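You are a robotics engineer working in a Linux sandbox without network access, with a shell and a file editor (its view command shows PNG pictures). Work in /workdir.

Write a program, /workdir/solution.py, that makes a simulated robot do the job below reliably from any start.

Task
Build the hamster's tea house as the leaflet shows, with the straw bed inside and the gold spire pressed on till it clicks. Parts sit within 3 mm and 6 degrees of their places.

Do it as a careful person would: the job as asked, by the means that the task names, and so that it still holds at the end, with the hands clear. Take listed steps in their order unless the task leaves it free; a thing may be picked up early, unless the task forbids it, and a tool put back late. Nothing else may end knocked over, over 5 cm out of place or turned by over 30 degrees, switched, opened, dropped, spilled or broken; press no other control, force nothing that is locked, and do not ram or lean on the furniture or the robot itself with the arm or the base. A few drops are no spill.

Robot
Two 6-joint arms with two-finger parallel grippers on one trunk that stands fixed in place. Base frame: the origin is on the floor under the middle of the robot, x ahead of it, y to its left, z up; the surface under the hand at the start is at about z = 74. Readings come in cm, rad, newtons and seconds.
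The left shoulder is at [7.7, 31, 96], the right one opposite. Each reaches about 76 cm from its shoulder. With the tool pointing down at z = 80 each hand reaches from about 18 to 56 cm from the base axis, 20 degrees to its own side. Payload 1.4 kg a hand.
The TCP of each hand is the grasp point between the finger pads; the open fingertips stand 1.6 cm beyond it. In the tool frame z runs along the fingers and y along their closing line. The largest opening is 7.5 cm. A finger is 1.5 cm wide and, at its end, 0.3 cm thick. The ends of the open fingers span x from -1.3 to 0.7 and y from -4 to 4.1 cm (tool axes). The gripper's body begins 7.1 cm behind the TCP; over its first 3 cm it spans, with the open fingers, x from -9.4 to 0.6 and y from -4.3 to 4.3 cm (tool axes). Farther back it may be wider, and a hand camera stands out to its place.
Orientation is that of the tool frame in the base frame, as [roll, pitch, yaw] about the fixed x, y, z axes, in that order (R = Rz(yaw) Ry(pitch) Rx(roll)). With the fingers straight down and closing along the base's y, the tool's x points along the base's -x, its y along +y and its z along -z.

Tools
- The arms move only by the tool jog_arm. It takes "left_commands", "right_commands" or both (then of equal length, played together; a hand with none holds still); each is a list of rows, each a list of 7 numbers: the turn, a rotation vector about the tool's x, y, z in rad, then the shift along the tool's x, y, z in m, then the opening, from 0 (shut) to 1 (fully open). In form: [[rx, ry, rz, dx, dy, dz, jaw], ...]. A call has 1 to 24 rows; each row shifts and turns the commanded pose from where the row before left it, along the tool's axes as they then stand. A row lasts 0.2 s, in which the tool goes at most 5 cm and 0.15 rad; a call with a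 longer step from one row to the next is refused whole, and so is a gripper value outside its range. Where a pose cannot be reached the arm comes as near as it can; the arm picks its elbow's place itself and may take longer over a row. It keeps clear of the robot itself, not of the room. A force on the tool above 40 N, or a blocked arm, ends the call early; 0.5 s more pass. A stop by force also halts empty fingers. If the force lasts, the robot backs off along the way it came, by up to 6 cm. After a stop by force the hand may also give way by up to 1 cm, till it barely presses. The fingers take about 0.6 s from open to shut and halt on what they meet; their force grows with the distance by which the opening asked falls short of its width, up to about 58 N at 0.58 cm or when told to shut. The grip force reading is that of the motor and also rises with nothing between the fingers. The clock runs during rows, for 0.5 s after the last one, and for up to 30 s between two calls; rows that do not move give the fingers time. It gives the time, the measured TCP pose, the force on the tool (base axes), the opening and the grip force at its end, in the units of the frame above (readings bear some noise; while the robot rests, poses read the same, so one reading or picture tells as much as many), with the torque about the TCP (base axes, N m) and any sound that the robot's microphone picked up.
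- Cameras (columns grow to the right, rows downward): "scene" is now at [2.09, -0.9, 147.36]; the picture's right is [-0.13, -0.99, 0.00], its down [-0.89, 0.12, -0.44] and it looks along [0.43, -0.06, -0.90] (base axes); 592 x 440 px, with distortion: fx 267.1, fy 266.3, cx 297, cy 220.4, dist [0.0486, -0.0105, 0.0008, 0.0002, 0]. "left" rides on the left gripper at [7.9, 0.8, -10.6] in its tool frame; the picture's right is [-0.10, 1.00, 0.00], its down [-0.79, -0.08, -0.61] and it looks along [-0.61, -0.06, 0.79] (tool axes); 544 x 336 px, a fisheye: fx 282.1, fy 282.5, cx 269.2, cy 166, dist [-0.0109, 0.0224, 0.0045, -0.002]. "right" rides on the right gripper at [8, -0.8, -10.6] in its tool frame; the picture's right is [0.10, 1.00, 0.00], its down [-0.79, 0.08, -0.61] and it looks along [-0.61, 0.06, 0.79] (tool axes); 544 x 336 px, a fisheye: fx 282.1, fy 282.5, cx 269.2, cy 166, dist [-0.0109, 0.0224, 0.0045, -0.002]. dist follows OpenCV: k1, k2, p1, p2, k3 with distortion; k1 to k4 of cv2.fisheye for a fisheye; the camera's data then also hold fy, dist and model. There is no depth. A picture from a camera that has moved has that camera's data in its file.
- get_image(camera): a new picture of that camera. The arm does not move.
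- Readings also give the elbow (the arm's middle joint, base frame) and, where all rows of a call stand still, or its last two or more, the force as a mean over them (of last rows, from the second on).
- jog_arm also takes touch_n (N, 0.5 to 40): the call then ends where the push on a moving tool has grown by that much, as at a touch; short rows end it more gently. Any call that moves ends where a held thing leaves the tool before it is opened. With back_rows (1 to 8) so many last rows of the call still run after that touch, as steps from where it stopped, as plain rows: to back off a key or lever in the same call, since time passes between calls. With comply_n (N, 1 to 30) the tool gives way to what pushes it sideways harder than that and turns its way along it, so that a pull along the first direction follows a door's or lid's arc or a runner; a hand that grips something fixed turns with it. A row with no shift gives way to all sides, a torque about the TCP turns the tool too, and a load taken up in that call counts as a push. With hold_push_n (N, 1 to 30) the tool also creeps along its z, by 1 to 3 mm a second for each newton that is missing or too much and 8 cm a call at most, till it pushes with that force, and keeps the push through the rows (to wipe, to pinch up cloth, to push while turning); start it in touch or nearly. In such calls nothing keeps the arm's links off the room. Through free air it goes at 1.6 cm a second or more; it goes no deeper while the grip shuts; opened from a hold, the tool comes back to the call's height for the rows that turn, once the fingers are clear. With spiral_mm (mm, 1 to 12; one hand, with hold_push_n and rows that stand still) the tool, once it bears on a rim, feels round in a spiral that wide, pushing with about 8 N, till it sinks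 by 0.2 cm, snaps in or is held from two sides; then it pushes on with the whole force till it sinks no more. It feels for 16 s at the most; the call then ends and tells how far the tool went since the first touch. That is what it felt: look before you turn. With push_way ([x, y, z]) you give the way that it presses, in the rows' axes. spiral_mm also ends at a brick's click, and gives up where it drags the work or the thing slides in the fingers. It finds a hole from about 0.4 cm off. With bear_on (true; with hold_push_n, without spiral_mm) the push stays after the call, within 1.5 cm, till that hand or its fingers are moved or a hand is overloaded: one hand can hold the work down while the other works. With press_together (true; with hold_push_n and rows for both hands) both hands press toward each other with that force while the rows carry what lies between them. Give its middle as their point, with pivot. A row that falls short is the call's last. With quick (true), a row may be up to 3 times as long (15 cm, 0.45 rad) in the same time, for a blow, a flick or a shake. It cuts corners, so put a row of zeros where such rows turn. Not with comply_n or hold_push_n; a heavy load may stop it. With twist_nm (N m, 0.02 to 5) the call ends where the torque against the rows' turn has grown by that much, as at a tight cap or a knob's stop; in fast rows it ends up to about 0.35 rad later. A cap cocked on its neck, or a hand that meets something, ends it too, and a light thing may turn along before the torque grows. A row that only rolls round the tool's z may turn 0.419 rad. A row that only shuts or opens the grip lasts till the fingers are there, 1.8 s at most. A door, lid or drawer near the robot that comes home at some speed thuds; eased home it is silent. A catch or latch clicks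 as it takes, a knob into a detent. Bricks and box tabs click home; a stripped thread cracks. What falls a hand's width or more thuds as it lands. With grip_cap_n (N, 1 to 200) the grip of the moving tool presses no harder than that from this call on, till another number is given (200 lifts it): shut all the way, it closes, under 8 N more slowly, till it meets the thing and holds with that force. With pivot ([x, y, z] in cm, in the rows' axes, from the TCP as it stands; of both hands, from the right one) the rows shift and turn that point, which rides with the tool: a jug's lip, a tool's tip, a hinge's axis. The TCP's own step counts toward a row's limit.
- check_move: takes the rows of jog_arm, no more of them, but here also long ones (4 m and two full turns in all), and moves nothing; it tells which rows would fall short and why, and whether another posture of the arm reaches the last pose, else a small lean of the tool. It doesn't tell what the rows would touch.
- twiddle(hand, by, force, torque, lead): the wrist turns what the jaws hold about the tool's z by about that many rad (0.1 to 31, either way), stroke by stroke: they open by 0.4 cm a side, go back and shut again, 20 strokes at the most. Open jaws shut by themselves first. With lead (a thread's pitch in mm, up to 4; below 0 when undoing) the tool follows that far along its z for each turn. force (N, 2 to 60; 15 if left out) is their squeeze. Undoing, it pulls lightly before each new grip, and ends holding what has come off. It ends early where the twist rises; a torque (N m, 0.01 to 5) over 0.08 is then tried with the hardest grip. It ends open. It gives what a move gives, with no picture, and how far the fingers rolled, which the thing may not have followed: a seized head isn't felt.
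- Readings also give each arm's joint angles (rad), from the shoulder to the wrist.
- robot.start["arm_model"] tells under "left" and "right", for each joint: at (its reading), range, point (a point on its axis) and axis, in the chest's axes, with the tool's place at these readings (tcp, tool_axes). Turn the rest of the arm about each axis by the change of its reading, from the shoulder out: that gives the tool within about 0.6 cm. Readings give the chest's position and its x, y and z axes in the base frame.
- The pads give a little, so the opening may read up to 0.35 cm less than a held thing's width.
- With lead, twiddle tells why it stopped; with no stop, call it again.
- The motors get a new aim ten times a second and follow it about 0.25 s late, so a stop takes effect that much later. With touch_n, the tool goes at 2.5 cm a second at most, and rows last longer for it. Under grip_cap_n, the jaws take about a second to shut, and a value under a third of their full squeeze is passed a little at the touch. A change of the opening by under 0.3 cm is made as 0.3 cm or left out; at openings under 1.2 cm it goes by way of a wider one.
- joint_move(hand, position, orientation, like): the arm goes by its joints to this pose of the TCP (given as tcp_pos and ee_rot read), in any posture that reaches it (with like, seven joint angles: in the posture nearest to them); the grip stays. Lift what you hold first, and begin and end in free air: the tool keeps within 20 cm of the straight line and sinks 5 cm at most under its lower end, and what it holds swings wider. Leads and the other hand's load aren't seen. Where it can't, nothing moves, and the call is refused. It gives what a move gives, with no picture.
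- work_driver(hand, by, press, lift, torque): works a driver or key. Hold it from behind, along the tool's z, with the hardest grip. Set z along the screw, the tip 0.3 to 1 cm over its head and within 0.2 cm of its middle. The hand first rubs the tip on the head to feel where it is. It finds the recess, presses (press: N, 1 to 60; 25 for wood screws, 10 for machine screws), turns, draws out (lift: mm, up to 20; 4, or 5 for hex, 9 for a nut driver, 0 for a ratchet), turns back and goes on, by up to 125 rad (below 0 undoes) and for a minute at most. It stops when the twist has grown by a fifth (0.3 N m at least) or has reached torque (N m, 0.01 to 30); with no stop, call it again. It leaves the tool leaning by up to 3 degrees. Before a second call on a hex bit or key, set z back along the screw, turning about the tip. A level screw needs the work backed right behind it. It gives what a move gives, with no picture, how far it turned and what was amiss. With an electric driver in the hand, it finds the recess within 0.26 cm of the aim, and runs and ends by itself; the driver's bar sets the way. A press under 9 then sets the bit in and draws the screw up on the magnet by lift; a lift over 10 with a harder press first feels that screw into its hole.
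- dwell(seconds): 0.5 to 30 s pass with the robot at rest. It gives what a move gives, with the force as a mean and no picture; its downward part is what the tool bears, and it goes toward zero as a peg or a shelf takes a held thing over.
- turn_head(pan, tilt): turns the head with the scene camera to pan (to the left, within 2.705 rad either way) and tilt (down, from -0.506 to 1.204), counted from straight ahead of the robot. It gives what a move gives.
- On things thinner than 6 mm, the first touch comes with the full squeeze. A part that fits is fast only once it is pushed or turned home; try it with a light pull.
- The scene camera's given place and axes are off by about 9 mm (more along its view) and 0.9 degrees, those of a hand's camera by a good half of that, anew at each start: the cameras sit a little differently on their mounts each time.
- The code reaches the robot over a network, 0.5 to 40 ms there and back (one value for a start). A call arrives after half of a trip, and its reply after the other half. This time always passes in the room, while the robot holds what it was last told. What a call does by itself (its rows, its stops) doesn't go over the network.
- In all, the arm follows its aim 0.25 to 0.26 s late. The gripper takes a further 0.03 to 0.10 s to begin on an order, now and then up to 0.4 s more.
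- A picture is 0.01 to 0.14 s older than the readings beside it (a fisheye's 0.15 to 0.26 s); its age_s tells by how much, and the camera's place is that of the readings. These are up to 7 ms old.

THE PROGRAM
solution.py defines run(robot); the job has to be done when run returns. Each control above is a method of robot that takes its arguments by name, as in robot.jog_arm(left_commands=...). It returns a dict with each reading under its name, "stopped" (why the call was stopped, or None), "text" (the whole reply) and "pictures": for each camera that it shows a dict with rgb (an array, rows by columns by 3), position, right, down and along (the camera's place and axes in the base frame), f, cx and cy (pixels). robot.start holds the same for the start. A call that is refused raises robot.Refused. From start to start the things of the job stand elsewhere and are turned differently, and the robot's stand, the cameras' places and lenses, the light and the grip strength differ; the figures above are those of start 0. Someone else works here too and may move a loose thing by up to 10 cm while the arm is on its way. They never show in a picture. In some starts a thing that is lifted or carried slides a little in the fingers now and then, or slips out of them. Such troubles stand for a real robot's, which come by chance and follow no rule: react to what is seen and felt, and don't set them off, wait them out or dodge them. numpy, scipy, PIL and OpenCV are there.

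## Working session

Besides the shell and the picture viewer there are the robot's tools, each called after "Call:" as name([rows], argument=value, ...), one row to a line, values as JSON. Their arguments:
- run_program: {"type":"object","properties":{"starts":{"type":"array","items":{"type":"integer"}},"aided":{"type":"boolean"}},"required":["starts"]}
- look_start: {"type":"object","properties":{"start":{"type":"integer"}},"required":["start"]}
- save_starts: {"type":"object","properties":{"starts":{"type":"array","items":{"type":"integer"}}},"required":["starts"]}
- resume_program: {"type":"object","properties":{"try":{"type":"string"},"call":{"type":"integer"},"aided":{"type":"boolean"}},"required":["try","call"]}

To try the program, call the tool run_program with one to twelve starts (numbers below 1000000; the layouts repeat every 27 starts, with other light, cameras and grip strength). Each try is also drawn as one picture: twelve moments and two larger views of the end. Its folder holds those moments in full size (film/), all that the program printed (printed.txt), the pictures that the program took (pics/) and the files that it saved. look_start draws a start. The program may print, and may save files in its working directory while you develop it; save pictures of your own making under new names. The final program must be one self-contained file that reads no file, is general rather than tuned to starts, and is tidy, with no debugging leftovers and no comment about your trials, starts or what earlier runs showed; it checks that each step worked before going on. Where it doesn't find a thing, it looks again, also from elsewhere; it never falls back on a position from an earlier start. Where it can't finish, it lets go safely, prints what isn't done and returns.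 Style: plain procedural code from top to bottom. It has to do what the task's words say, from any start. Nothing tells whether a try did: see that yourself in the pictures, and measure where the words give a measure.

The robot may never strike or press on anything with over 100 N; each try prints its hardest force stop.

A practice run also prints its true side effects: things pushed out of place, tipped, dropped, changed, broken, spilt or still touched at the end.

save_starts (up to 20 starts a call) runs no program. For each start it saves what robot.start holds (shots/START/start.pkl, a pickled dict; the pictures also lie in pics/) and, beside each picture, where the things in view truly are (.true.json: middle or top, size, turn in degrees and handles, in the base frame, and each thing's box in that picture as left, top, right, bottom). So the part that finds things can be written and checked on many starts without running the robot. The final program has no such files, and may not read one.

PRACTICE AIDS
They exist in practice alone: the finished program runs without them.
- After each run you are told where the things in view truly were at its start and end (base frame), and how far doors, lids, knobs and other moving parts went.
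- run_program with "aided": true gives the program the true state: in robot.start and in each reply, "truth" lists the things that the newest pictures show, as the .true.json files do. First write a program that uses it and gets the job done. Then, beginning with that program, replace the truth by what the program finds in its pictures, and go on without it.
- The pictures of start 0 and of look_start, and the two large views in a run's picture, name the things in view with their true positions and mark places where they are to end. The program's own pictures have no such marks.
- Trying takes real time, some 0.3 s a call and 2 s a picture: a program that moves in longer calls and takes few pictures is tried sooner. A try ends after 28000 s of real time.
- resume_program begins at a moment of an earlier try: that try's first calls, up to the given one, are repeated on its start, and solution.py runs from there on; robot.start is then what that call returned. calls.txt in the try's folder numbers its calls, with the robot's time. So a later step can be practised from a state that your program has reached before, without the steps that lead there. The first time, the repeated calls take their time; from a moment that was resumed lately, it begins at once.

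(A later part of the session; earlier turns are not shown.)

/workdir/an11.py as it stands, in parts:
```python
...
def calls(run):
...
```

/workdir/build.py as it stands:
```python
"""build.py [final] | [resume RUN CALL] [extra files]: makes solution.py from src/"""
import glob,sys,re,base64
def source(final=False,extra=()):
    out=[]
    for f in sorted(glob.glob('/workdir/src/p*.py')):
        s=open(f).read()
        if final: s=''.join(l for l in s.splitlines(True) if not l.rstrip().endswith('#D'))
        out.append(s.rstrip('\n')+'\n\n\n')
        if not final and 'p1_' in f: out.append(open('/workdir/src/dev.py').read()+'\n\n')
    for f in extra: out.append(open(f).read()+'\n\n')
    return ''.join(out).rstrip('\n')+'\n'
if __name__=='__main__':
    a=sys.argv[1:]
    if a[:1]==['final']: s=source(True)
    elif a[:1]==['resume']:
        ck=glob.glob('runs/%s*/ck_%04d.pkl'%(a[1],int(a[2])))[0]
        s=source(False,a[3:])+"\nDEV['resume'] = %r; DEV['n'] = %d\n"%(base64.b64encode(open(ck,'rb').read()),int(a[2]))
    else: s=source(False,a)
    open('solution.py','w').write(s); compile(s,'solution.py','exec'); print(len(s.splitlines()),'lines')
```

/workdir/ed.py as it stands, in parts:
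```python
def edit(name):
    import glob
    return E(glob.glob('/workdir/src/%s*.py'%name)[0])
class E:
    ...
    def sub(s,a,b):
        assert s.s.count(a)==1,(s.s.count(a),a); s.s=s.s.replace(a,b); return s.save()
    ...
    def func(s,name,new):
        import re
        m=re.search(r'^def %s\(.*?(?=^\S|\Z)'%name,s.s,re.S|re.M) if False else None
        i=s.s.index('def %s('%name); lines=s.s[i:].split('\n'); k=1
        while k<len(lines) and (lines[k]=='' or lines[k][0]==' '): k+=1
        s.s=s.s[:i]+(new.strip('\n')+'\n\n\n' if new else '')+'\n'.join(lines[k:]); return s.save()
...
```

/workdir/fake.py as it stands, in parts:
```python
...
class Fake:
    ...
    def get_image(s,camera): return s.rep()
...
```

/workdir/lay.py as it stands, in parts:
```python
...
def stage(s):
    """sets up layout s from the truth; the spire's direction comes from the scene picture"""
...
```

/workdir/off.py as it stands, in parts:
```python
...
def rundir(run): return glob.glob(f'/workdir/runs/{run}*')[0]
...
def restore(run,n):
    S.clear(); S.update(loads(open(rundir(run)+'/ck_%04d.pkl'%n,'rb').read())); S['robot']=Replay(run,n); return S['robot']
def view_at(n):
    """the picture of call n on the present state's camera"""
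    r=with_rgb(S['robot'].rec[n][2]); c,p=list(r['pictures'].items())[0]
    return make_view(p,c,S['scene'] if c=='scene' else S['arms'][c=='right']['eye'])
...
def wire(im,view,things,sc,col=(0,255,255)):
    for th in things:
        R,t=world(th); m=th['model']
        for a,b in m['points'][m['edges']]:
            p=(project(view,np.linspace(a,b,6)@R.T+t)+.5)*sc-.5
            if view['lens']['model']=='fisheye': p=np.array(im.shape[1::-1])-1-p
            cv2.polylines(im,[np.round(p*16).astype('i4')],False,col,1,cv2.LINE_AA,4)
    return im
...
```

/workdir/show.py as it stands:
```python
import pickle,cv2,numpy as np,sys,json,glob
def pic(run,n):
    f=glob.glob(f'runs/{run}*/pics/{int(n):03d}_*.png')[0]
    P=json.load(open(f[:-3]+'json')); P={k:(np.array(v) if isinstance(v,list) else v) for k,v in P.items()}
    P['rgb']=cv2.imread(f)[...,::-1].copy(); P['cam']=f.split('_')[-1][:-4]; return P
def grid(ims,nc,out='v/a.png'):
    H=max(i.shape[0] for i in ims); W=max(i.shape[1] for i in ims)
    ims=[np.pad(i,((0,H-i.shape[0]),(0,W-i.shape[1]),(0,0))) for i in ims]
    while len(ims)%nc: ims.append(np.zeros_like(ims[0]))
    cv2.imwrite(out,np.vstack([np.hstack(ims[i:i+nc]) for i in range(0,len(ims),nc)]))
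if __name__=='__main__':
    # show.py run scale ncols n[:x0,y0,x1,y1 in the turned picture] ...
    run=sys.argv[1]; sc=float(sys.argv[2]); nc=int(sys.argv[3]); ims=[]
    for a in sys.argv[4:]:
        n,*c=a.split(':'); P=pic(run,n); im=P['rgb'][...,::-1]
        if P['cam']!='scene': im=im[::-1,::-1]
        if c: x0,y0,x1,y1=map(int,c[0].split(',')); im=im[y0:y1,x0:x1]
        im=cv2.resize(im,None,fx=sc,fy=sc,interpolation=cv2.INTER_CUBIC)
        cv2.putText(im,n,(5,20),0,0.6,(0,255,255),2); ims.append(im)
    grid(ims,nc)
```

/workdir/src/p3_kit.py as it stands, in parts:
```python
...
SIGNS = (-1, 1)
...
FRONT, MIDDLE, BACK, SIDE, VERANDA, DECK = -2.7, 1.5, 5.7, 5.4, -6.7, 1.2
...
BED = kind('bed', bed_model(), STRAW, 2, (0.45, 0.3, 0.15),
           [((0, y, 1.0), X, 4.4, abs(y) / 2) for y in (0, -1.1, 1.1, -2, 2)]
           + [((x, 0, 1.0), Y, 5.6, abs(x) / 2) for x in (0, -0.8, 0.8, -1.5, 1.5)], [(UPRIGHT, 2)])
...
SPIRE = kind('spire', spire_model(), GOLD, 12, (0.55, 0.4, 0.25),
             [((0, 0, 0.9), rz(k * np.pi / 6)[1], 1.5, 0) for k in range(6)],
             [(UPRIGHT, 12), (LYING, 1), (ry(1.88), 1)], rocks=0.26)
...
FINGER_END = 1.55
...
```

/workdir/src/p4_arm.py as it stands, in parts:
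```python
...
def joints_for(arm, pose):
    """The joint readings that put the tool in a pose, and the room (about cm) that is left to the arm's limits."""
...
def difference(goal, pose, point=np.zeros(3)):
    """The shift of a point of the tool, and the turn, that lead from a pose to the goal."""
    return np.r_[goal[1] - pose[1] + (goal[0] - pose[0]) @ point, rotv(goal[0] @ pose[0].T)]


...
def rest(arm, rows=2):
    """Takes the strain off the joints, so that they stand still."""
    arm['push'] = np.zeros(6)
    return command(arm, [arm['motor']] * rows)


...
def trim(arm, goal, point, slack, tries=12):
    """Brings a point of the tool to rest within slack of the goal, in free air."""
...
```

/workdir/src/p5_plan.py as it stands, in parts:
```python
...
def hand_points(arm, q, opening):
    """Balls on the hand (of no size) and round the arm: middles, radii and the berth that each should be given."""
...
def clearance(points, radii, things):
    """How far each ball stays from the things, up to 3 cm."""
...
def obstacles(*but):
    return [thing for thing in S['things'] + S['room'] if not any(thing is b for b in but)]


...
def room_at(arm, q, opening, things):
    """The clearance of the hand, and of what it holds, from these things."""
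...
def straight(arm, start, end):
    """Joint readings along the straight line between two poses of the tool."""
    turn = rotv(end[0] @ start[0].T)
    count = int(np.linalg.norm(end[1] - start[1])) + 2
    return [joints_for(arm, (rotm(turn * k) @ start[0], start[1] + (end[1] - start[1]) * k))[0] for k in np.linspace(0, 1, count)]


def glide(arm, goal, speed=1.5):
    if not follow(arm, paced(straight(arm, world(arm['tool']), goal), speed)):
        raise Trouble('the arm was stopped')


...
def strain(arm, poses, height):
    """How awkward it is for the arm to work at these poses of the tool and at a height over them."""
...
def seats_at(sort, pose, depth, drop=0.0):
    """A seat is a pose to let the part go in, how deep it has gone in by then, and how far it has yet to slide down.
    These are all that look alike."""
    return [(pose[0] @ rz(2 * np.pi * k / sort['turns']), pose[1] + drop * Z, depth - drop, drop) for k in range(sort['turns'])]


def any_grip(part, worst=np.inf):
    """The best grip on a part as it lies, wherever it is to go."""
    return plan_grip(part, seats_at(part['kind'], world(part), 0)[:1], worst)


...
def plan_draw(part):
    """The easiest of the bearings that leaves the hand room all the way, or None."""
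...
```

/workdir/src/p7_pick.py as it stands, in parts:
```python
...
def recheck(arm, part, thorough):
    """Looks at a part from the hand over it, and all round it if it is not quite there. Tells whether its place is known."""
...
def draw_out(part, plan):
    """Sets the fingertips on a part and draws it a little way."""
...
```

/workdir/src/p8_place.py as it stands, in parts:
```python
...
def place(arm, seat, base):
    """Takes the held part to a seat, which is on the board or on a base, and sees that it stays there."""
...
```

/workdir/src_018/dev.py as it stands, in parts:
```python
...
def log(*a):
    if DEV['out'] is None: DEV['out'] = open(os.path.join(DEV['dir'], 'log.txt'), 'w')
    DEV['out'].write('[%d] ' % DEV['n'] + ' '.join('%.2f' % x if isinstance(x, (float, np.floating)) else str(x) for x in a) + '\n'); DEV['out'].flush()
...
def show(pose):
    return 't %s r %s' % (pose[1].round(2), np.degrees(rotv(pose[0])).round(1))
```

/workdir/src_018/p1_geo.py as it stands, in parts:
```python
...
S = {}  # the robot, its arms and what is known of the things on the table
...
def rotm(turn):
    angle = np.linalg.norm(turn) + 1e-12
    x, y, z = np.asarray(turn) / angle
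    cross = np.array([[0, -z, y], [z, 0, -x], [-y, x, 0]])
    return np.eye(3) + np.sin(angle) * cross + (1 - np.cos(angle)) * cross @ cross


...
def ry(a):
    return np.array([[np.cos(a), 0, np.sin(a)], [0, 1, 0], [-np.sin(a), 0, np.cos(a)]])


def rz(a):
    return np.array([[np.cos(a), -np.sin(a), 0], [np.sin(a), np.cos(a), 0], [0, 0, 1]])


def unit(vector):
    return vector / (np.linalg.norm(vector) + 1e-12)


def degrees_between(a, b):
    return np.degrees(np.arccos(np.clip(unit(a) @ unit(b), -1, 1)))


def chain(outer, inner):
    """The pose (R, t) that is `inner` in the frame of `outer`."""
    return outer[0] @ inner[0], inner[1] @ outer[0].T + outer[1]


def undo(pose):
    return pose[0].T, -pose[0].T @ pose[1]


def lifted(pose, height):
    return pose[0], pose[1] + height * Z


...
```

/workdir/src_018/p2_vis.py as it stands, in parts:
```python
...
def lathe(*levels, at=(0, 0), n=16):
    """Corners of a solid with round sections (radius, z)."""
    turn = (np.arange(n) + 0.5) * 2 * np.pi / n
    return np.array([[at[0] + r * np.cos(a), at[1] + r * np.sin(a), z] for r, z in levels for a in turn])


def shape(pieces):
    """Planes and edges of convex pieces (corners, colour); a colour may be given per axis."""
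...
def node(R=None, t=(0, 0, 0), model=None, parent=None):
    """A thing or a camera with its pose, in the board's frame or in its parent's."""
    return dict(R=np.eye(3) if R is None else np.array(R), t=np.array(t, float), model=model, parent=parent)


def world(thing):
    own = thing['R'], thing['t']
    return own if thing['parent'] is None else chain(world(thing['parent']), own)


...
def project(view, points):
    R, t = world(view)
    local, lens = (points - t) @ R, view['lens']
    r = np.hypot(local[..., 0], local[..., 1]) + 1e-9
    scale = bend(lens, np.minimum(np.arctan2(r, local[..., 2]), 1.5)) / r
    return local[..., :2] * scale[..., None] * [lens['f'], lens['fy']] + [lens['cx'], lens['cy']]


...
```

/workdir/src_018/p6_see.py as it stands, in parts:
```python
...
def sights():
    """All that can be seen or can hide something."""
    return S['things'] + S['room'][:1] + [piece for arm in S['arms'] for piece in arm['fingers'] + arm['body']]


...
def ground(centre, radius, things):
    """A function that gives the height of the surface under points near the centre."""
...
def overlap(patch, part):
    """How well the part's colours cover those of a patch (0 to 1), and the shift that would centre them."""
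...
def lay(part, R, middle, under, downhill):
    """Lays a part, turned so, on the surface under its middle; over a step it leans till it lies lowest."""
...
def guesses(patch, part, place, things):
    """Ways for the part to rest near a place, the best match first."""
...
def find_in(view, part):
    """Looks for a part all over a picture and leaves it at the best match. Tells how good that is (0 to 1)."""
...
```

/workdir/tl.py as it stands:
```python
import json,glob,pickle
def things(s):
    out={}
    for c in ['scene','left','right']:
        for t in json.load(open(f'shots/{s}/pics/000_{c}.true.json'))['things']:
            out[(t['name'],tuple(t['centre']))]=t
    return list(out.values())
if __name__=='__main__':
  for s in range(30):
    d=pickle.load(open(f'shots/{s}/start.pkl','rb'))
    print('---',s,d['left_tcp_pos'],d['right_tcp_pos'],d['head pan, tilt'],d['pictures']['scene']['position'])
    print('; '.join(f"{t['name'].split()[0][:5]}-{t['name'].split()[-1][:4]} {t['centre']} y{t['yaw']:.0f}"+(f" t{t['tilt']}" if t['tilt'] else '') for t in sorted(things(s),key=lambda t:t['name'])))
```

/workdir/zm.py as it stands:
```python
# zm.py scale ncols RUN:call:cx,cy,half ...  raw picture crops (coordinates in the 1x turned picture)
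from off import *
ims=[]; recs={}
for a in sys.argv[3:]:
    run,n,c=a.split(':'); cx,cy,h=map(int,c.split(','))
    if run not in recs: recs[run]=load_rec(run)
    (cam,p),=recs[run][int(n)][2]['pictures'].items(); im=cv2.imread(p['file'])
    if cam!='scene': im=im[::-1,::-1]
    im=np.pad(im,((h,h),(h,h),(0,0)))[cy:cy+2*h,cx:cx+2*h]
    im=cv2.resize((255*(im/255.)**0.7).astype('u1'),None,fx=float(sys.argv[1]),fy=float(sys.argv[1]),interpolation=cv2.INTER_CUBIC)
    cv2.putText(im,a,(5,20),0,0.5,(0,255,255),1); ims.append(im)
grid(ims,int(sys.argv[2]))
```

View /workdir/v/a.png

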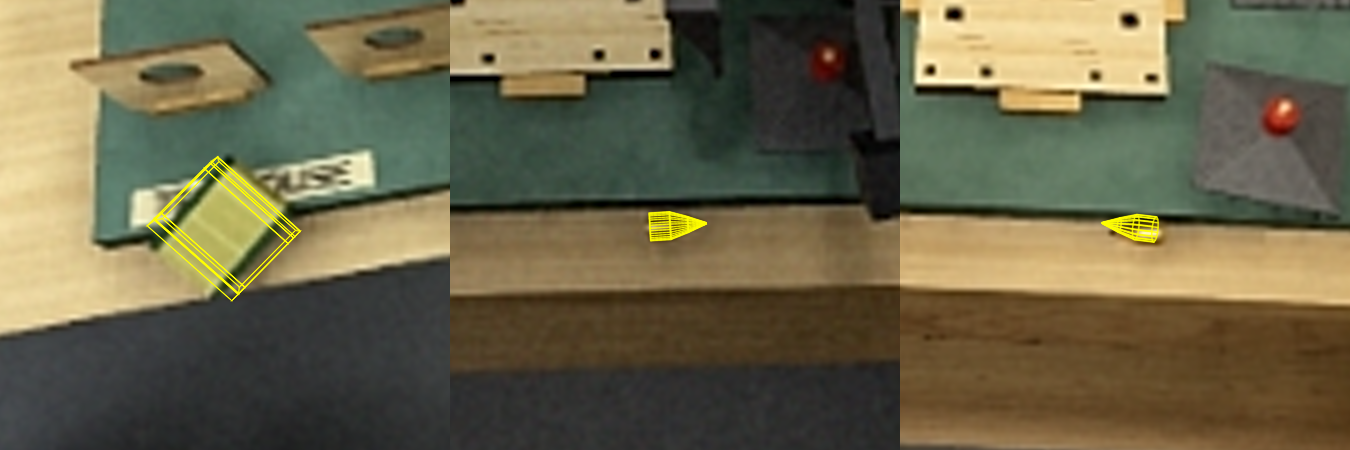

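```bash
cd /workdir && python3 zm.py 2 3 024_start60:68:272,200,100 024_start60:78:272,200,100 024_start60:93:272,200,100 024_start60:45:272,110,100 024_start60:53:272,200,100 024_start60:97:272,200,100
```

```text
(no output)
```

View /workdir/v/a.png

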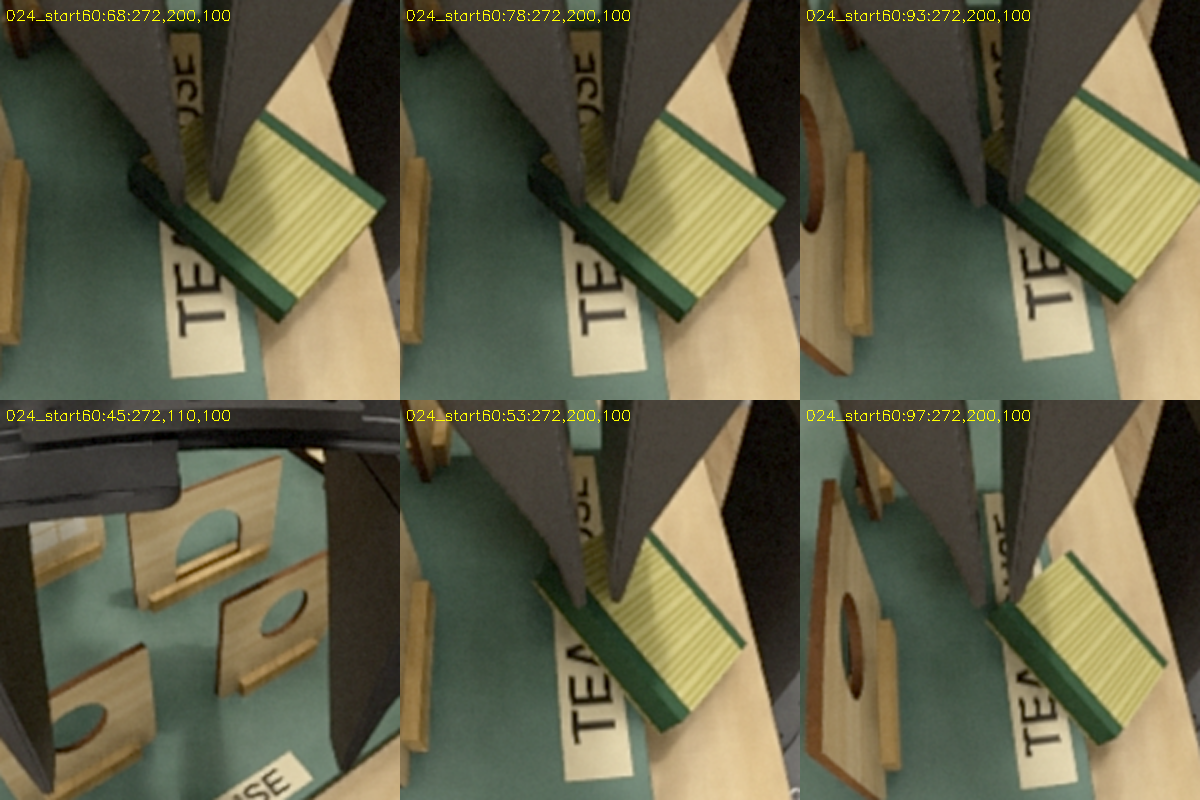

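```bash
cd /workdir && cat > t16.py <<'EOF'
from lay import *
F,out=stage(6); print(F,out)
p=S['parts']['bed'][0]; seats=seats_at(BED,(np.eye(3),np.array([MIDDLE,0,DECK])),0.3)
for x in (-14.3,-13,-12):
  for y in (14,18,22,28,33,36,38):
    o=''
    for yaw in range(0,180,20):
        p['R'],p['t']=rz(np.radians(yaw)),np.array([x,y,0.])
        g=any_grip(p)
        if g is None:
            w=min(S['parts']['windows'],key=lambda w:abs(w['t'][1]-y)); h=w['t']; w['t']=h-50*Z
            g=any_grip(p); w['t']=h
            o+=' %7s'%('-' if g is None else '(%s%.1f)'%(g['arm']['name'][0],g['cost']))
        else: o+=' %7s'%('%s%.1f'%(g['arm']['name'][0],g['cost']))
    print(x,y,o,flush=True)
EOF
timeout 550 python3 t16.py
```

```text
[37.3, -9.0] {'wide_roof': (array([  6.2, -20. ,   1.4]), -90, 0, 0), 'top_roof': (array([-10.8, -13.9,   2.5]), 10, 0, 0), 'storey': (array([  5.8, -36. ,   1.8]), -49, 0, 0), 'bed': (array([-15.5,  32.3,   0.4]), 127, 29, 28), 'spire': (array([ 16.5, -24.6,  -1.1]), -144, 108, 108, '?')}
-14.3 14   (l3.5)    l1.5    l0.9    l1.5    l6.0   l13.2    l0.9    l1.3    l3.8
-14.3 18   (r4.1)    l1.5    l5.1  (r2.6)  (r4.4)   l13.2    l4.2   r14.5  (r2.6)
-14.3 22  (l10.1)   l10.9  (l1.2)  (r4.5)  (r4.7)  (l7.1)  (l1.1)  (l2.4)  (r7.0)
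-14.3 28        -  (l1.7)  (l3.4)       -       -  (l8.0)  (l2.2) (l10.7)       -
-14.3 33   (l3.5)  (l2.8)  (l4.4)  (l9.6)  (l8.2)  (l1.7)  (l2.2)  (l5.9)  (l9.5)
-14.3 36   (l1.7)  (l2.9)  (l3.6)   l15.3   l11.4  (l2.0)  (l2.2)  (l3.5)    l4.9
-14.3 38   (l1.7)  (l2.9)  (l1.7)    l3.7    l9.0  (l2.0)  (l1.7)    l4.7    l4.0
-13 14     l0.8    l0.0    l0.5    r1.5    l3.3    l0.9    l0.3    l1.3    r2.4
-13 18     l1.7    l1.5    l5.8  (r0.3)  (r1.4)    l1.3    l4.9  (l2.0)  (r0.0)
-13 22     l6.3  (l0.3)  (l1.2)  (r2.1)  (r2.9)  (l1.6)  (l1.2)  (l3.5)  (r1.2)
-13 28   (l2.1)   l32.5  (l7.1) (r12.2)       -  (l1.1)  (l2.7)       -   r11.3
-13 33    l18.5  (l1.5)  (l4.2) (l11.0)  (l6.3)  (l1.5)  (l2.4)  (l6.3)  (r3.3)
-13 36    l12.2  (l2.2)  (l3.4)  (l2.6)    l9.3  (l1.5)  (l2.4)  (l4.9)    l6.6
-13 38     l9.3  (l2.2)  (l2.6)    l4.7    l4.9  (l1.4)  (l2.4)    l5.0    l2.9
-12 14    l-0.4    l0.0    l0.5   r-0.2   l-0.3   l-0.2    l0.3    l1.3   r-0.2
-12 18     l0.8    l1.5    l5.6 (r-0.3)    l2.1    l1.2    l3.8  (r0.8)    r4.7
```

```bash
cd /workdir && cat src/p6_see.py
```

```text
# ---------------------------------------------------------------- looking

MAT_COLOUR = np.array([82, 105, 85.0])


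def make_view(picture, camera, parent):
    """A picture on a camera's node, scaled so that the lit mat has its usual colour."""
    rgb = picture['rgb'].astype(np.float32)
    soft = cv2.GaussianBlur(rgb, (0, 0), 1.5)[::2, ::2].reshape(-1, 3)
    warm, blue = np.log((soft[:, [0, 2]] + 8) / (soft[:, [1]] + 8)).T
    mat = soft[(warm < -0.1) & (np.abs(blue + 0.2) < 0.25) & (soft[:, 1] > 28)]
    if len(mat) > 600:
        S['gain'][camera] = MAT_COLOUR / np.median(mat[mat[:, 1] >= np.median(mat[:, 1])], axis=0)
    rgb *= S['gain'].get(camera, 1)
    lens = {key: picture.get(key) for key in ('f', 'fy', 'cx', 'cy', 'dist', 'model')}
    return dict(node(parent=parent), lens=lens, rgb=rgb, maps=colour_maps(rgb))


def take_view(camera, parent):
    return make_view(S['robot'].get_image(camera=camera)['pictures'][camera], camera, parent)


def sights():
    """All that can be seen or can hide something."""
    return S['things'] + S['room'][:1] + [piece for arm in S['arms'] for piece in arm['fingers'] + arm['body']]


def landmarks():
    return [thing for thing in S['things'] if thing['fixed']]


def share_met(lines, things, wanted):
    """The share of these things' outlines that lay on edges of the pictures."""
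    if lines is None:
        return 0.0
    numbers = [k for k, thing in enumerate(things) if any(thing is w for w in wanted)]
    mine = np.isin(lines['number'], numbers) & lines['clear']
    return lines['met'][mine].sum() / (mine.sum() + 3)


def calibrate(arm, views):
    """Finds how the camera sits on its hand, from the fingers' outlines."""
    pieces = arm['fingers'] + arm['body']
    loosen(arm['eye'], leeway(0.45, 0.6), arm['eye']['t'])
    lines = fit([(view, pieces, arm['fingers']) for view in views], [arm['eye']], 24)
    log('mount', arm['name'], share_met(lines, pieces, pieces), arm['eye']['prior'][3] @ arm['eye']['step'])  #D
    snap(views, lines, 'mount')  #D


def fit_widening(mover, views, wanted, spread, pivot, reach, spacing, widths=(1, 1.6, 2.5, 4)):
    """Moves a thing, or a camera's carrier, till the wanted things fit the pictures, searching wider while they fit poorly."""
    things, start, best = sights(), (mover['R'], mover['t']), (-1, None)
    for wider in widths:
        mover['R'], mover['t'] = start
        loosen(mover, wider * spread, pivot)
        share = share_met(fit([(view, things, wanted) for view in views], [mover], min(int(wider * reach), 70), spacing), things, wanted)
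        log('    widen', len(wanted), wider, reach, share, mover['step'])  #D
        if share > best[0] + 0.07:
            best = share, dict(mover)
        if share > 0.6:
            break
    mover.update(best[1])
    return best[0]


def find_board(picture):
    """The board's pose in the robot's frame, from a picture of the scene camera, whose node is put in place too."""
    camera = S['scene']
    camera['R'], camera['t'] = read = camera_pose(picture)
    view = make_view(picture, 'scene', camera)
    flat = np.stack(np.meshgrid(np.arange(0, 100, 0.5), np.arange(-90, 90, 0.5), [MAT_HEIGHT]), -1)[:, :, 0]
    most = 0
    for yaw in np.radians(np.arange(-20, 21, 2)):
        pixels = project(view, flat @ rz(yaw).T)
        green = lookup(view['maps'][GREEN], pixels) * inside(view, pixels)
        green = cv2.GaussianBlur(cv2.blur(green, (int(4 * MAT[0]), int(4 * MAT[1]))), (0, 0), 2)
        if green.max() > most:
            most, board = green.max(), (rz(yaw), rz(yaw) @ flat.reshape(-1, 3)[green.argmax()])
    if most < 0.2:
        return None
    camera['R'], camera['t'] = chain(undo(board), read)
    share = fit_widening(camera, [view], landmarks(), leeway(1.2, 1.2), np.zeros(3), 8, 5)
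    log('board', most, share, show(board))  #D
    R, t = chain(read, undo(world(camera)))
    sight = t - read[1]
    return (rz(rotv(R)[2]), t + sight * (MAT_HEIGHT - t[2]) / sight[2]) if share > 0.35 else None


def scene_view():
    view = take_view('scene', S['scene'])
    fit([(view, sights(), landmarks())], [loosen(S['scene'], leeway(0.1, 0.1), np.zeros(3))], 4)
    return view


def find_leaflet(view):
    """The space to keep out of behind the mat: the leaflet's if that shows, else all where it might stand."""
    leaflet = node(t=(19.5, 0, TABLE_TOP), model=LEAFLET)
    things = sights() + [leaflet]
    lines = fit([(view, things, [leaflet])], [loosen(leaflet, leeway((3, 5, 0.01), (0.1, 0.1, 8)), leaflet['t'])], 40, 3)
    log('leaflet', share_met(lines, things, [leaflet]), show(world(leaflet)))  #D
    if share_met(lines, things, [leaflet]) > 0.35:
        return node(*world(leaflet), leaflet_space(22.5))
    return node(t=(15.5, 0, TABLE_TOP), model=leaflet_space(36))


def hand_view(arm):
    """A picture from a hand at rest, with the hand fitted to the landmarks."""
    view = take_view(arm['name'], arm['eye'])
    spread = np.linalg.cholesky(uncertainty(arm)[2])
    blur = view['lens']['f'] * (np.linalg.norm(spread[:3]) / 25 + np.linalg.norm(spread[3:]))
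    view['share'] = fit_widening(arm['tool'], [view], landmarks(), spread, arm['tool']['t'], np.clip(1.5 * blur, 8, 50), 5)
    return view


def look(arms, part=None, spread=None, pivot=None, reach=12):
    """Finds where these hands truly are, and fits a part within its spread. Gives the views and how well the part fits."""
    rest(arms[0], 3)
    views, things, share = [hand_view(arm) for arm in arms], sights(), 0.0
    free, wanted = [arm['tool'] for arm in arms], [mark for mark in landmarks() if mark is not part]
    if part is not None:
        fit_widening(part, views, [part], spread, pivot, reach, 3, (1, 2.5))
        free, wanted = free + [part], wanted + [part]
    lines = fit([(view, things, wanted) for view in views], free, 4, 3.5)
    snap(views, lines)  #D
    if part is not None:
        share = share_met(lines, things, [part])
    log('look', [(a['name'], round(v['share'], 2), difference(world(a['tool']), tool_pose(a, a['q'])) * [1, 1, 1, 57, 57, 57]) for a, v in zip(arms, views)])  #D
    if part is not None: log('  part', part['kind']['name'], share, part['prior'][3] @ part['step'] * [1, 1, 1, 57, 57, 57], show(world(part)))  #D
    for arm, view in zip(arms, views):
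        if view['share'] > 0.3:
            learn(arm)
    return views, share


# ---------------------------------------------------------------- finding loose parts

def middle_of(part):
    R, t = world(part)
    return t + R @ part['kind']['middle']


def ground(centre, radius, things):
    """A function that gives the height of the surface under points near the centre."""
    steps = np.arange(-radius, radius + 0.2, 0.2)
    eye = np.r_[centre[:2], 600]
    rays = np.stack(np.meshgrid(steps, steps, [-600], indexing='ij'), -1).reshape(-1, 3)
    rays /= np.linalg.norm(rays, axis=1)[:, None]
    heights = np.maximum(600 + cast(things, eye, rays)[0] * rays[:, 2], TABLE_TOP).reshape(len(steps), -1)
    return lambda points: heights[tuple(np.clip(np.round((points[:, :2] - centre[:2] + radius) / 0.2), 0, len(steps) - 1).astype(int).T)]


def stray_colour(view, sort, things):
    """A map of the pixels in the part's own colour that no known thing accounts for."""
    own = view['maps'][sort['colour']]
    pixels = np.stack(np.meshgrid(np.arange(0, own.shape[1], 2), np.arange(0, own.shape[0], 2)), -1)
    colour = cast(things, world(view)[1], rays_of(view, pixels.reshape(-1, 2)))[1].reshape(pixels.shape[:2])
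    known = cv2.dilate(np.isin(colour, (sort['colour'], HAND)).astype(np.uint8), np.ones((3, 3), np.uint8))
    return own * (1 - cv2.resize(known, own.shape[::-1], interpolation=cv2.INTER_NEAREST))


def likely_places(view, sort, stray, count):
    """Places on the table where the stray colour gathers in a patch of the part's size."""
    flat = np.stack(np.meshgrid(np.arange(-21, 24, 0.25), np.arange(-56, 52, 0.25), [0.5 * sort['middle'][2]]), -1)[:, :, 0]
    pixels = project(view, flat)
    plan = lookup(stray, pixels) * inside(view, pixels, 0)
    size = sort['radius'] / 0.25
    patch = cv2.GaussianBlur(plan, (0, 0), 0.4 * size) - 0.7 * cv2.GaussianBlur(plan, (0, 0), size)
    places = []
    while len(places) < count and patch.max() > 0.04:
        places.append(flat.reshape(-1, 3)[patch.argmax()])
        patch[np.linalg.norm(flat - places[-1], axis=2) < 1.2 * sort['radius']] = 0
    return places


def patch_of(view, sort, stray, place, things):
    """A grid of pixels round a place, with their rays, their colours and how far known things let them see."""
    eye = world(view)[1]
    half = 1.5 * sort['radius'] * view['lens']['f'] / np.linalg.norm(place - eye)
    pixels = project(view, place) + np.stack(np.meshgrid(*[np.linspace(-half, half, 30)] * 2), -1)
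    rays, seen = rays_of(view, pixels.reshape(-1, 2)), inside(view, pixels, 0).ravel()
    return dict(eye=eye, rays=rays[seen], far=cast(things, eye, rays[seen])[0], stray=lookup(stray, pixels).ravel()[seen],
                maps=np.array([lookup(one, pixels).ravel()[seen] for one in view['maps']]))


def overlap(patch, part):
    """How well the part's colours cover those of a patch (0 to 1), and the shift that would centre them."""
    far, colour, _, _ = cast([part], patch['eye'], patch['rays'])
    shown = far < patch['far'] + 0.3
    tinted = np.flatnonzero(shown & (colour != ANY))
    own = shown & (colour == part['kind']['colour'])
    if not own.any() or patch['stray'].sum() < 1:
        return 0.0, np.zeros(3)
    rays = np.array([patch['stray'] @ patch['rays'], patch['rays'][own].sum(0)])
    ends = rays * (middle_of(part) - patch['eye'])[2] / rays[:, 2:]
    return patch['maps'][colour[tinted], tinted].sum() / (len(tinted) + patch['stray'][~own].sum()), ends[0] - ends[1]


def lay(part, R, middle, under, downhill):
    """Lays a part, turned so, on the surface under its middle; over a step it leans till it lies lowest."""
    sort, lowest = part['kind'], np.inf
    for lean in np.arange(0, 0.75 if downhill.any() else 0.01, 0.07):
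        leaned = rotm(np.cross(Z, downhill) * lean) @ R
        points = (sort['sole'] - sort['middle']) @ leaned.T + middle
        rise = (under(points) - points[:, 2]).max()
        if rise < lowest - 0.03:
            lowest, part['R'], part['t'] = rise, leaned, middle - leaned @ sort['middle'] + rise * Z


def resting_spread(part, shift, turn):
    """A part that lies level can only slide and swivel; one that leans over a step is less sure."""
    up = Z @ world(part)[0]
    level = min(abs(degrees_between(up, Z) - degrees_between(Z @ face, Z)) for face, _ in part['kind']['rests']) < 2.5
    return leeway((shift, shift, 0.04 if level else 0.2), (0.7, 0.7, turn) if level else (4, 4, turn))


def guesses(patch, part, place, things):
    """Ways for the part to rest near a place, the best match first."""
    sort, found = part['kind'], []
    under = ground(place, 2 * sort['radius'] + 1, things)
    ring = lathe((0.8 * sort['radius'], 0))
    slope = under(place + ring) @ ring
    downhill = -unit(slope) * (np.linalg.norm(slope) > sort['radius'])
    for face, turns in sort['rests']:
        for yaw in np.arange(0, 2 * np.pi / turns - 0.01, np.pi / 12):
            middle = place
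            for _ in range(3):
                lay(part, rz(yaw) @ face, middle, under, downhill)
                match, shift = overlap(patch, part)
                found.append((match, part['R'], part['t']))
                middle = middle + shift * min(1, 0.5 * sort['radius'] / (np.linalg.norm(shift) + 1e-6))
            found[-3:] = [max(found[-3:], key=lambda guess: guess[0])]
    return sorted(found, key=lambda guess: -guess[0])


def find_in(view, part):
    """Looks for a part all over a picture and leaves it at the best match. Tells how good that is (0 to 1)."""
    sort, things = part['kind'], [thing for thing in sights() if thing is not part]
    solid = [thing for thing in S['things'] if thing is not part and thing['parent'] is None]
    stray, before = stray_colour(view, sort, things), dict(part)
    best = 0.0, part['R'], part['t']
    for place in likely_places(view, sort, stray, 3):
        patch = patch_of(view, sort, stray, place, things)
        for first, part['R'], part['t'] in [(overlap(patch, before)[0], *world(before))] + guesses(patch, part, place, solid)[:4]:
            if first > 0.2 and first > 0.6 * best[0]:
                loosen(part, resting_spread(part, 0.5, 8), middle_of(part))
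                reach = int(np.clip(view['lens']['f'] / np.linalg.norm(place - patch['eye']), 6, 16))
                lines = fit([(view, things + [part], [part])], [part], reach, 2.5)
                merit = (overlap(patch, part)[0] + share_met(lines, things + [part], [part])) / 2
                log('    guess', sort['name'], place, first, merit, show(world(part)))  #D
                if merit > best[0]:
                    best = merit, part['R'], part['t']
    merit, part['R'], part['t'] = best
    if sort is STOREY:  # its ends look alike: the top is where it was before, or else where toppling off the mat takes it
        outward = unit(part['t'] - np.clip(part['t'], (4 - MAT[0], 4 - MAT[1], -9), (MAT[0] - 4, MAT[1] - 4, 9)))
        if part['R'][:, 2] @ (before['R'][:, 2] + 0.5 * outward) < 0:
            part['R'], part['t'] = chain(world(part), (DOWN, 2 * sort['middle']))
    log('find', sort['name'], merit, show(world(part)))  #D
    return merit
```

```bash
cd /workdir && cat ed.py && cp -r src src_024 && python3 - <<'EOF'
from ed import edit
e=edit('p6')
e.func('guesses','''def guesses(patch, part, place, things):
    """The best matching ways for the part to rest near a place. A spire may lie close beside a step as well as over it."""
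    sort, best = part['kind'], []
    under = ground(place, 2 * sort['radius'] + 1, things)
    ring = lathe((0.8 * sort['radius'], 0))
    heights = under(place + ring)
    surfaces = [(under, -unit(heights @ ring) * (np.linalg.norm(heights @ ring) > sort['radius']))]
    if sort is SPIRE and np.ptp(heights) > 0.5:
        surfaces.append((lambda points: heights.min(), np.zeros(3)))
    for surface, downhill in surfaces:
        found = []
        for face, turns in sort['rests']:
            for yaw in np.arange(0, 2 * np.pi / turns - 0.01, np.pi / 12):
                middle = place
                for _ in range(3):
                    lay(part, rz(yaw) @ face, middle, surface, downhill)
                    match, shift = overlap(patch, part)
                    found.append((match, part['R'], part['t']))
                    middle = middle + shift * min(1, 0.5 * sort['radius'] / (np.linalg.norm(shift) + 1e-6))
                found[-3:] = [max(found[-3:], key=lambda guess: guess[0])]
        best += sorted(found, key=lambda guess: -guess[0])[:4]
    return best
''')
e.sub("guesses(patch, part, place, solid)[:4]","guesses(patch, part, place, solid)")
EOF
cat > t17.py <<'EOF'
from off import *
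run='024_start73'; restore(run,24); L=pickle.load(open(rundir(run)+'/looks.pkl','rb'))
p=S['parts']['spire'][0]
for n,poses,th,gain in L:
    if n in (78,90,95,100,103,115,130,135,140,145,148,153):
        v=view_at(n); v['parent']=None; v['R'],v['t']=poses[0]
        for t,(_,R,tt,_) in zip(sights(),th):
            if t['parent'] is not None: t['parent']=None
            t['R'],t['t']=R,tt
        t0=time.time(); m=find_in(v,p); print(n,round(m,2),show(world(p)),'tilt',round(degrees_between(p['R'][:,2],Z)),round(time.time()-t0,1))
EOF
python3 t17.py
```

```text
def edit(name):
    import glob
    return E(glob.glob('/workdir/src/%s*.py'%name)[0])
class E:
    def __init__(s,p): s.p=p; s.s=open(p).read()
    def sub(s,a,b):
        assert s.s.count(a)==1,(s.s.count(a),a); s.s=s.s.replace(a,b); return s.save()
    def span(s,a,b,new):
        i=s.s.index(a); j=s.s.index(b,i+1) if b else len(s.s); s.s=s.s[:i]+new+s.s[j:]; return s.save()
    def func(s,name,new):
        import re
        m=re.search(r'^def %s\(.*?(?=^\S|\Z)'%name,s.s,re.S|re.M) if False else None
        i=s.s.index('def %s('%name); lines=s.s[i:].split('\n'); k=1
        while k<len(lines) and (lines[k]=='' or lines[k][0]==' '): k+=1
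        s.s=s.s[:i]+(new.strip('\n')+'\n\n\n' if new else '')+'\n'.join(lines[k:]); return s.save()
    def save(s): open(s.p,'w').write(s.s); return s
78 0.72 t [-15.73  -7.49  -0.96] r [-68.3  69.8  68.4] tilt 90 1.1
90 0.64 t [-15.83  -7.29  -0.49] r [-93.5  64.7  38.6] tilt 110 1.0
95 0.73 t [-15.74  -7.46  -0.96] r [-67.6  70.2  67.8] tilt 90 1.1
100 0.73 t [-15.73  -7.58  -0.78] r [-79.5  55.8  52.1] tilt 93 1.2
103 0.4 t [12.5  31.8   0.74] r [-119.    16.1  119.1] tilt 90 0.9
115 0.57 t [-15.93  -7.06  -0.96] r [-46.9  80.9  46.9] tilt 90 0.9
130 0.63 t [-15.73  -7.23  -0.65] r [-78.6  84.4  57.4] tilt 108 1.0
135 0.65 t [-15.81  -7.28  -0.49] r [-93.7  64.5  38.6] tilt 110 1.1
140 0.68 t [-15.73  -7.52  -0.51] r [-91.7  57.2  46.2] tilt 104 1.1
145 0.7 t [-15.81  -7.48  -0.96] r [-66.8  70.8  66.8] tilt 90 1.1
148 0.64 t [-15.76  -7.49  -0.96] r [-68.3  70.   68.3] tilt 90 1.1
153 0.74 t [-15.8   -7.48  -0.71] r [-92.   46.6  32.8] tilt 101 1.1
```

```bash
cd /workdir && cat > zp.py <<'EOF'
# zp.py RUN name half scale ncols calls...: raw crops round a part with its wire, from looks.pkl
from off import *
run,name,h,sc,nc=sys.argv[1:6]; h=int(h); sc=int(sc)
cks=sorted(glob.glob(rundir(run)+'/ck_*')); restore(run,int(cks[0][-8:-4])); L=pickle.load(open(rundir(run)+'/looks.pkl','rb'))
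ims=[]; key,*k=name.split(':'); p=S['parts'][key][int(k[0]) if k else 0]; idx=[t is p for t in sights()].index(True)
for n,poses,th,gain in L:
    if str(n) in sys.argv[6:]:
        for j,pose in enumerate(poses):
            m=n-len(poses)+1+j; v=view_at(m); v['parent']=None; v['R'],v['t']=pose
            q=node(th[idx][1],th[idx][2],p['model']); c=project(v,q['t']+q['R']@p['kind']['middle']).astype(int)
            im=np.clip(v['rgb'],0,255).astype('u1')[...,::-1]
            if v['lens']['model']=='fisheye': im=im[::-1,::-1]; c=np.array(im.shape[1::-1])-1-c
            im=cv2.resize((255*(im/255.)**0.8).astype('u1'),None,fx=sc,fy=sc,interpolation=cv2.INTER_CUBIC)
            for w in ((0,1) if os.environ.get('W') else (0,)):
                a=wire(im.copy(),v,[q],sc) if w else im
                a=np.pad(a,((h*sc,)*2,(h*sc,)*2,(0,0)))[max(c[1],0)*sc:(max(c[1],0)+2*h)*sc,max(c[0],0)*sc:(max(c[0],0)+2*h)*sc].copy()
                cv2.putText(a,str(m),(5,20),0,0.6,(0,255,255),2); ims.append(a)
grid(ims,int(nc))
EOF
python3 zp.py 024_start73 spire 45 3 4 45 78 90 95 135 145 156 204
```

```text
(no output)
```

View /workdir/v/a.png

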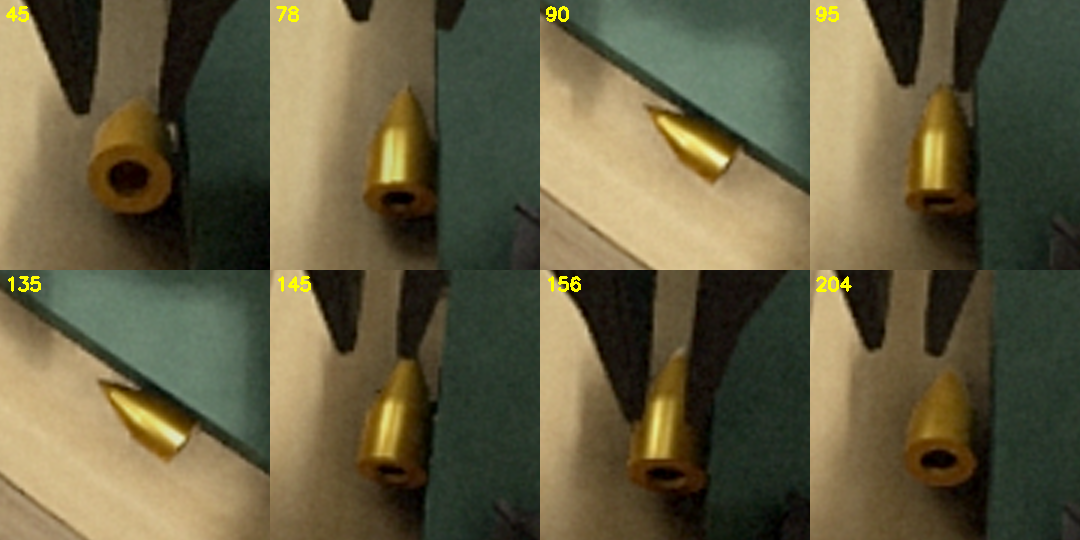

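```bash
cd /workdir && python3 - <<'EOF'
from ed import edit
e=edit('p5')
e.func('bearings','''def pointing_down(closing):
    return np.array([np.cross(closing, -Z), closing, -Z]).T


def bearings(part):
    """How the fingertips can bear on a part to draw it clear: their place, their opening, the tool's turns and the way to go.
    They go astride a spire that lies too near an edge, and behind a bed that leans over the mat's."""
    R, t = world(part)
    found = []
    if part['kind'] is SPIRE and R[2, 2] < 0.5:
        body, across = SPIRE['skin'] @ R.T + t, unit(np.cross(R[:, 2], Z))
        way = max((across, -across), key=lambda way: clearance(body + way + 2 * Z, 2 + 0 * body[:, 0], obstacles(part)).sum())
        turns = [rotm(lean * across) @ pointing_down(side * across) for side in SIGNS for lean in (0, -0.2, 0.2)]
        for opening in (1.4, 1.1, 0.7):
            height = body[:, 2].min() + 0.65 + np.sqrt(0.75 ** 2 - (opening / 2) ** 2)
            found.append((np.r_[(t + 0.65 * R[:, 2])[:2], height], opening, turns, way))
    if part['kind'] is BED and R[2, 2] < 0.98:
        uphill = unit(R[:, 2] * [-1, -1, 0])
        turns = [ry(lean) @ pointing_down(rz(k * np.pi / 12)[0]) for k in range(24) for lean in (0, 0.2, 0.3, 0.4, 0.5)]
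        for side in [2.2 * s * R[:, 0] for s in SIGNS] + [2.8 * s * R[:, 1] for s in SIGNS]:
            inward = unit(side * [-1, -1, 0])
            if inward @ uphill > 0.45:
                found.append((t + 0.5 * R[:, 2] + side - 1.3 * inward, 0.7, turns, inward * (0.8 + 1.4 / (inward @ uphill))))
    return found


def drawn(pose, way):
    """The tool's pose when its fingertips have gone this way, partly by a swing of the wrist."""
    R = rotm(np.cross(way, Z) / 16) @ pose[0]
    return R, pose[1] + way + FINGER_END * (pose[0] - R)[:, 2]
''')
e.func('plan_draw','''def plan_draw(part):
    """The easiest of the bearings that leaves the hand room all the way, or None."""
    around = obstacles(part)
    for tips, opening, turns, way in bearings(part):
        options = [(strain(arm, (R, tips), 4) + 100 * (1 + R[2, 2]), arm, (R, tips - FINGER_END * R[:, 2]))
                   for arm in free_arms() for R in turns]
        for cost, arm, pose in sorted((option for option in options if option[0] < np.inf), key=lambda option: option[0]):
            path = straight(arm, lifted(pose, 4), pose) + straight(arm, pose, drawn(pose, way))
            rooms = (clearance(points, radii, around) / berth for points, radii, berth in (hand_points(arm, q, opening) for q in path))
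            least = 0.1 if part['kind'] is SPIRE and opening < 1 else 0.7
            if all(room.min() > least and room_at(arm, q, opening, []) > 2 for room, q in zip(rooms, path)):
                return dict(arm=arm, hold=chain(undo(world(part)), pose), opening=opening, way=way, cost=cost, seat=world(part))
    return None
''')
e=edit('p7')
e.func('draw_out','''def draw_out(part, plan):
    """Sets the fingertips to a part and draws it a little way."""
    arm, pose, tips = plan['arm'], chain(world(part), plan['hold']), FINGER_END * Z
    trim(arm, lifted(pose, 1.2), tips, (0.07, 0.2, 2, 2))
    trim(arm, lifted(pose, 0.7), tips, (0.1, 0.1, 2, 2))
    trim(arm, lifted(pose, 0.3), tips, (0.07, 0.07, 2, 2))
    trim(arm, pose, tips, (0.12, 0.05, 3, 3), 5)
    log('astride', difference(pose, world(arm['tool']), tips), S['reply'][arm['name'] + '_contact_force'])  #D
    S['robot'].get_image(camera=arm['name'])  #D
    for share in np.linspace(0, 1, 7)[1:] ** 1.5:
        trim(arm, drawn(pose, share * plan['way']), tips, (0.08 + 0.15 * share, 0.08, 3, 3), 4)
        log('drawn', difference(pose, world(arm['tool']), tips), S['reply'][arm['name'] + '_contact_force'])  #D
        S['robot'].get_image(camera=arm['name'])  #D
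    rest(arm)
    glide(arm, lifted(world(arm['tool']), 4), 0.5)
    part['t'], part['failures'] = part['t'] + 0.7 * plan['way'], []
    part['lost'] = not recheck(arm, part, True)
''')
EOF
cat > t18.py <<'EOF'
from lay import *
restore('024_start60',36)
p=S['parts']['bed'][0]; p['R'],p['t']=rotm(np.radians([-9.9,-27.5,39.8])),np.array([-15.19,32.3,-0.21])
for b in bearings(p): print(b[0],b[3])
t0=time.time(); plan=plan_draw(p); print(time.time()-t0)
if plan:
    pose=chain(world(p),plan['hold']); print(plan['arm']['name'],plan['cost'],show(pose),pose[0].round(2),plan['way'],joints_for(plan['arm'],pose))
    pts_,r,_=hand_points(plan['arm'],joints_for(plan['arm'],pose)[0],0.7); print(clearance(pts_,r,[p]).min())
EOF
python3 t18.py
```

```text
[-17.82  29.96  -0.58] [ 1.96  1.92 -0.  ]
[-17.82  35.46  -0.64] [ 1.9  -2.52 -0.  ]
0.7809720039367676
```

```bash
cd /workdir && cat >> t18.py <<'EOF'
for tips,opening,turns,way in bearings(p):
  rows=[]
  for arm in S['arms']:
    for i,R in enumerate(turns):
        c=strain(arm,(R,tips),4)
        if c<np.inf:
            pose=(R,tips-FINGER_END*R[:,2]); path=straight(arm,lifted(pose,4),pose)+straight(arm,pose,drawn(pose,way))
            rm=[(clearance(a,b,obstacles(p))/d).min() for a,b,d in (hand_points(arm,q,opening) for q in path)]
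            pl=[room_at(arm,q,opening,[]) for q in path]
            rows.append((min(min(rm)-0.7,(min(pl)-2)),arm['name'],i//5*15,i%5,round(float(c),1),np.round(rm,1),np.round(pl,1)))
  for r in sorted(rows,key=lambda r:-r[0])[:6]: print(*r)
  print()
EOF
python3 t18.py
```

```text
[-17.82  29.96  -0.58] [ 1.96  1.92 -0.  ]
[-17.82  35.46  -0.64] [ 1.9  -2.52 -0.  ]
0.7573606967926025
-0.5974856298653535 left 180 3 5.6 [3.3 3.3 2.7 2.4 2.1 2.1 2.1 1.7 1.2 0.5] [1.4 1.4 1.4 1.4 1.5 1.5 1.5 2.  2.5 3. ]
-0.5997772052325274 left 0 3 2.6 [3.3 3.3 2.7 2.4 2.1 2.1 2.1 1.6 1.2 0.5] [1.4 1.4 1.4 1.4 1.5 1.5 1.5 2.  2.6 3. ]
-0.6617728230277962 left 195 2 6.4 [3.3 2.1 1.1 1.1 1.  0.7 0.7 0.6 0.5 0.5] [1.3 1.4 1.4 1.4 1.4 1.4 1.4 2.  2.6 3. ]
-0.7397517674852315 left 0 4 1.1 [ 2.5  2.3  1.8  1.2  1.1  1.1  1.1  0.5  0.  -0. ] [3. 3. 3. 3. 3. 3. 3. 3. 3. 3.]
-0.7673651151668173 left 180 4 4.0 [ 2.5  2.3  1.8  1.2  1.1  1.1  1.1  0.6  0.1 -0.1] [3. 3. 3. 3. 3. 3. 3. 3. 3. 3.]
-0.8498675714525181 left 195 3 4.7 [ 2.   1.   0.8  0.2  0.2 -0.1 -0.1 -0.1 -0.1 -0. ] [3. 3. 3. 3. 3. 3. 3. 3. 3. 3.]

-0.5538886186307934 left 180 3 5.9 [3.3 3.  2.7 2.1 2.1 2.1 1.7 1.2 0.2] [1.4 1.5 1.5 1.5 1.5 1.5 2.1 2.7 3. ]
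-0.6854190403438545 left 345 3 3.9 [2.1 1.2 0.7 0.6 0.1 0.1 0.1 0.1 0. ] [1.8 1.8 1.8 1.8 1.9 1.9 2.4 2.9 3. ]
-0.7028767529962231 left 0 3 4.7 [ 3.3  3.   2.7  2.1  2.1  2.1  1.7  1.2 -0. ] [1.5 1.5 1.5 1.5 1.6 1.6 2.1 2.6 3. ]
-0.9314705368180523 left 195 2 6.8 [ 3.7  3.   2.8  2.6  2.2  2.2  2.2  1.8  1.3 -0.2] [1.4 1.4 1.4 1.4 1.4 1.5 1.5 2.  2.6 3. ]
-0.9485334152336717 left 180 4 4.3 [ 2.5  2.2  1.8  1.1  1.1  1.1  1.1  0.6  0.1 -0.2] [3. 3. 3. 3. 3. 3. 3. 3. 3. 3.]
-1.2562920699176412 left 195 3 5.0 [ 2.7  2.2  1.6  1.1  1.1  1.1  0.6  0.1 -0.6] [3. 3. 3. 3. 3. 3. 3. 3. 3.]
```

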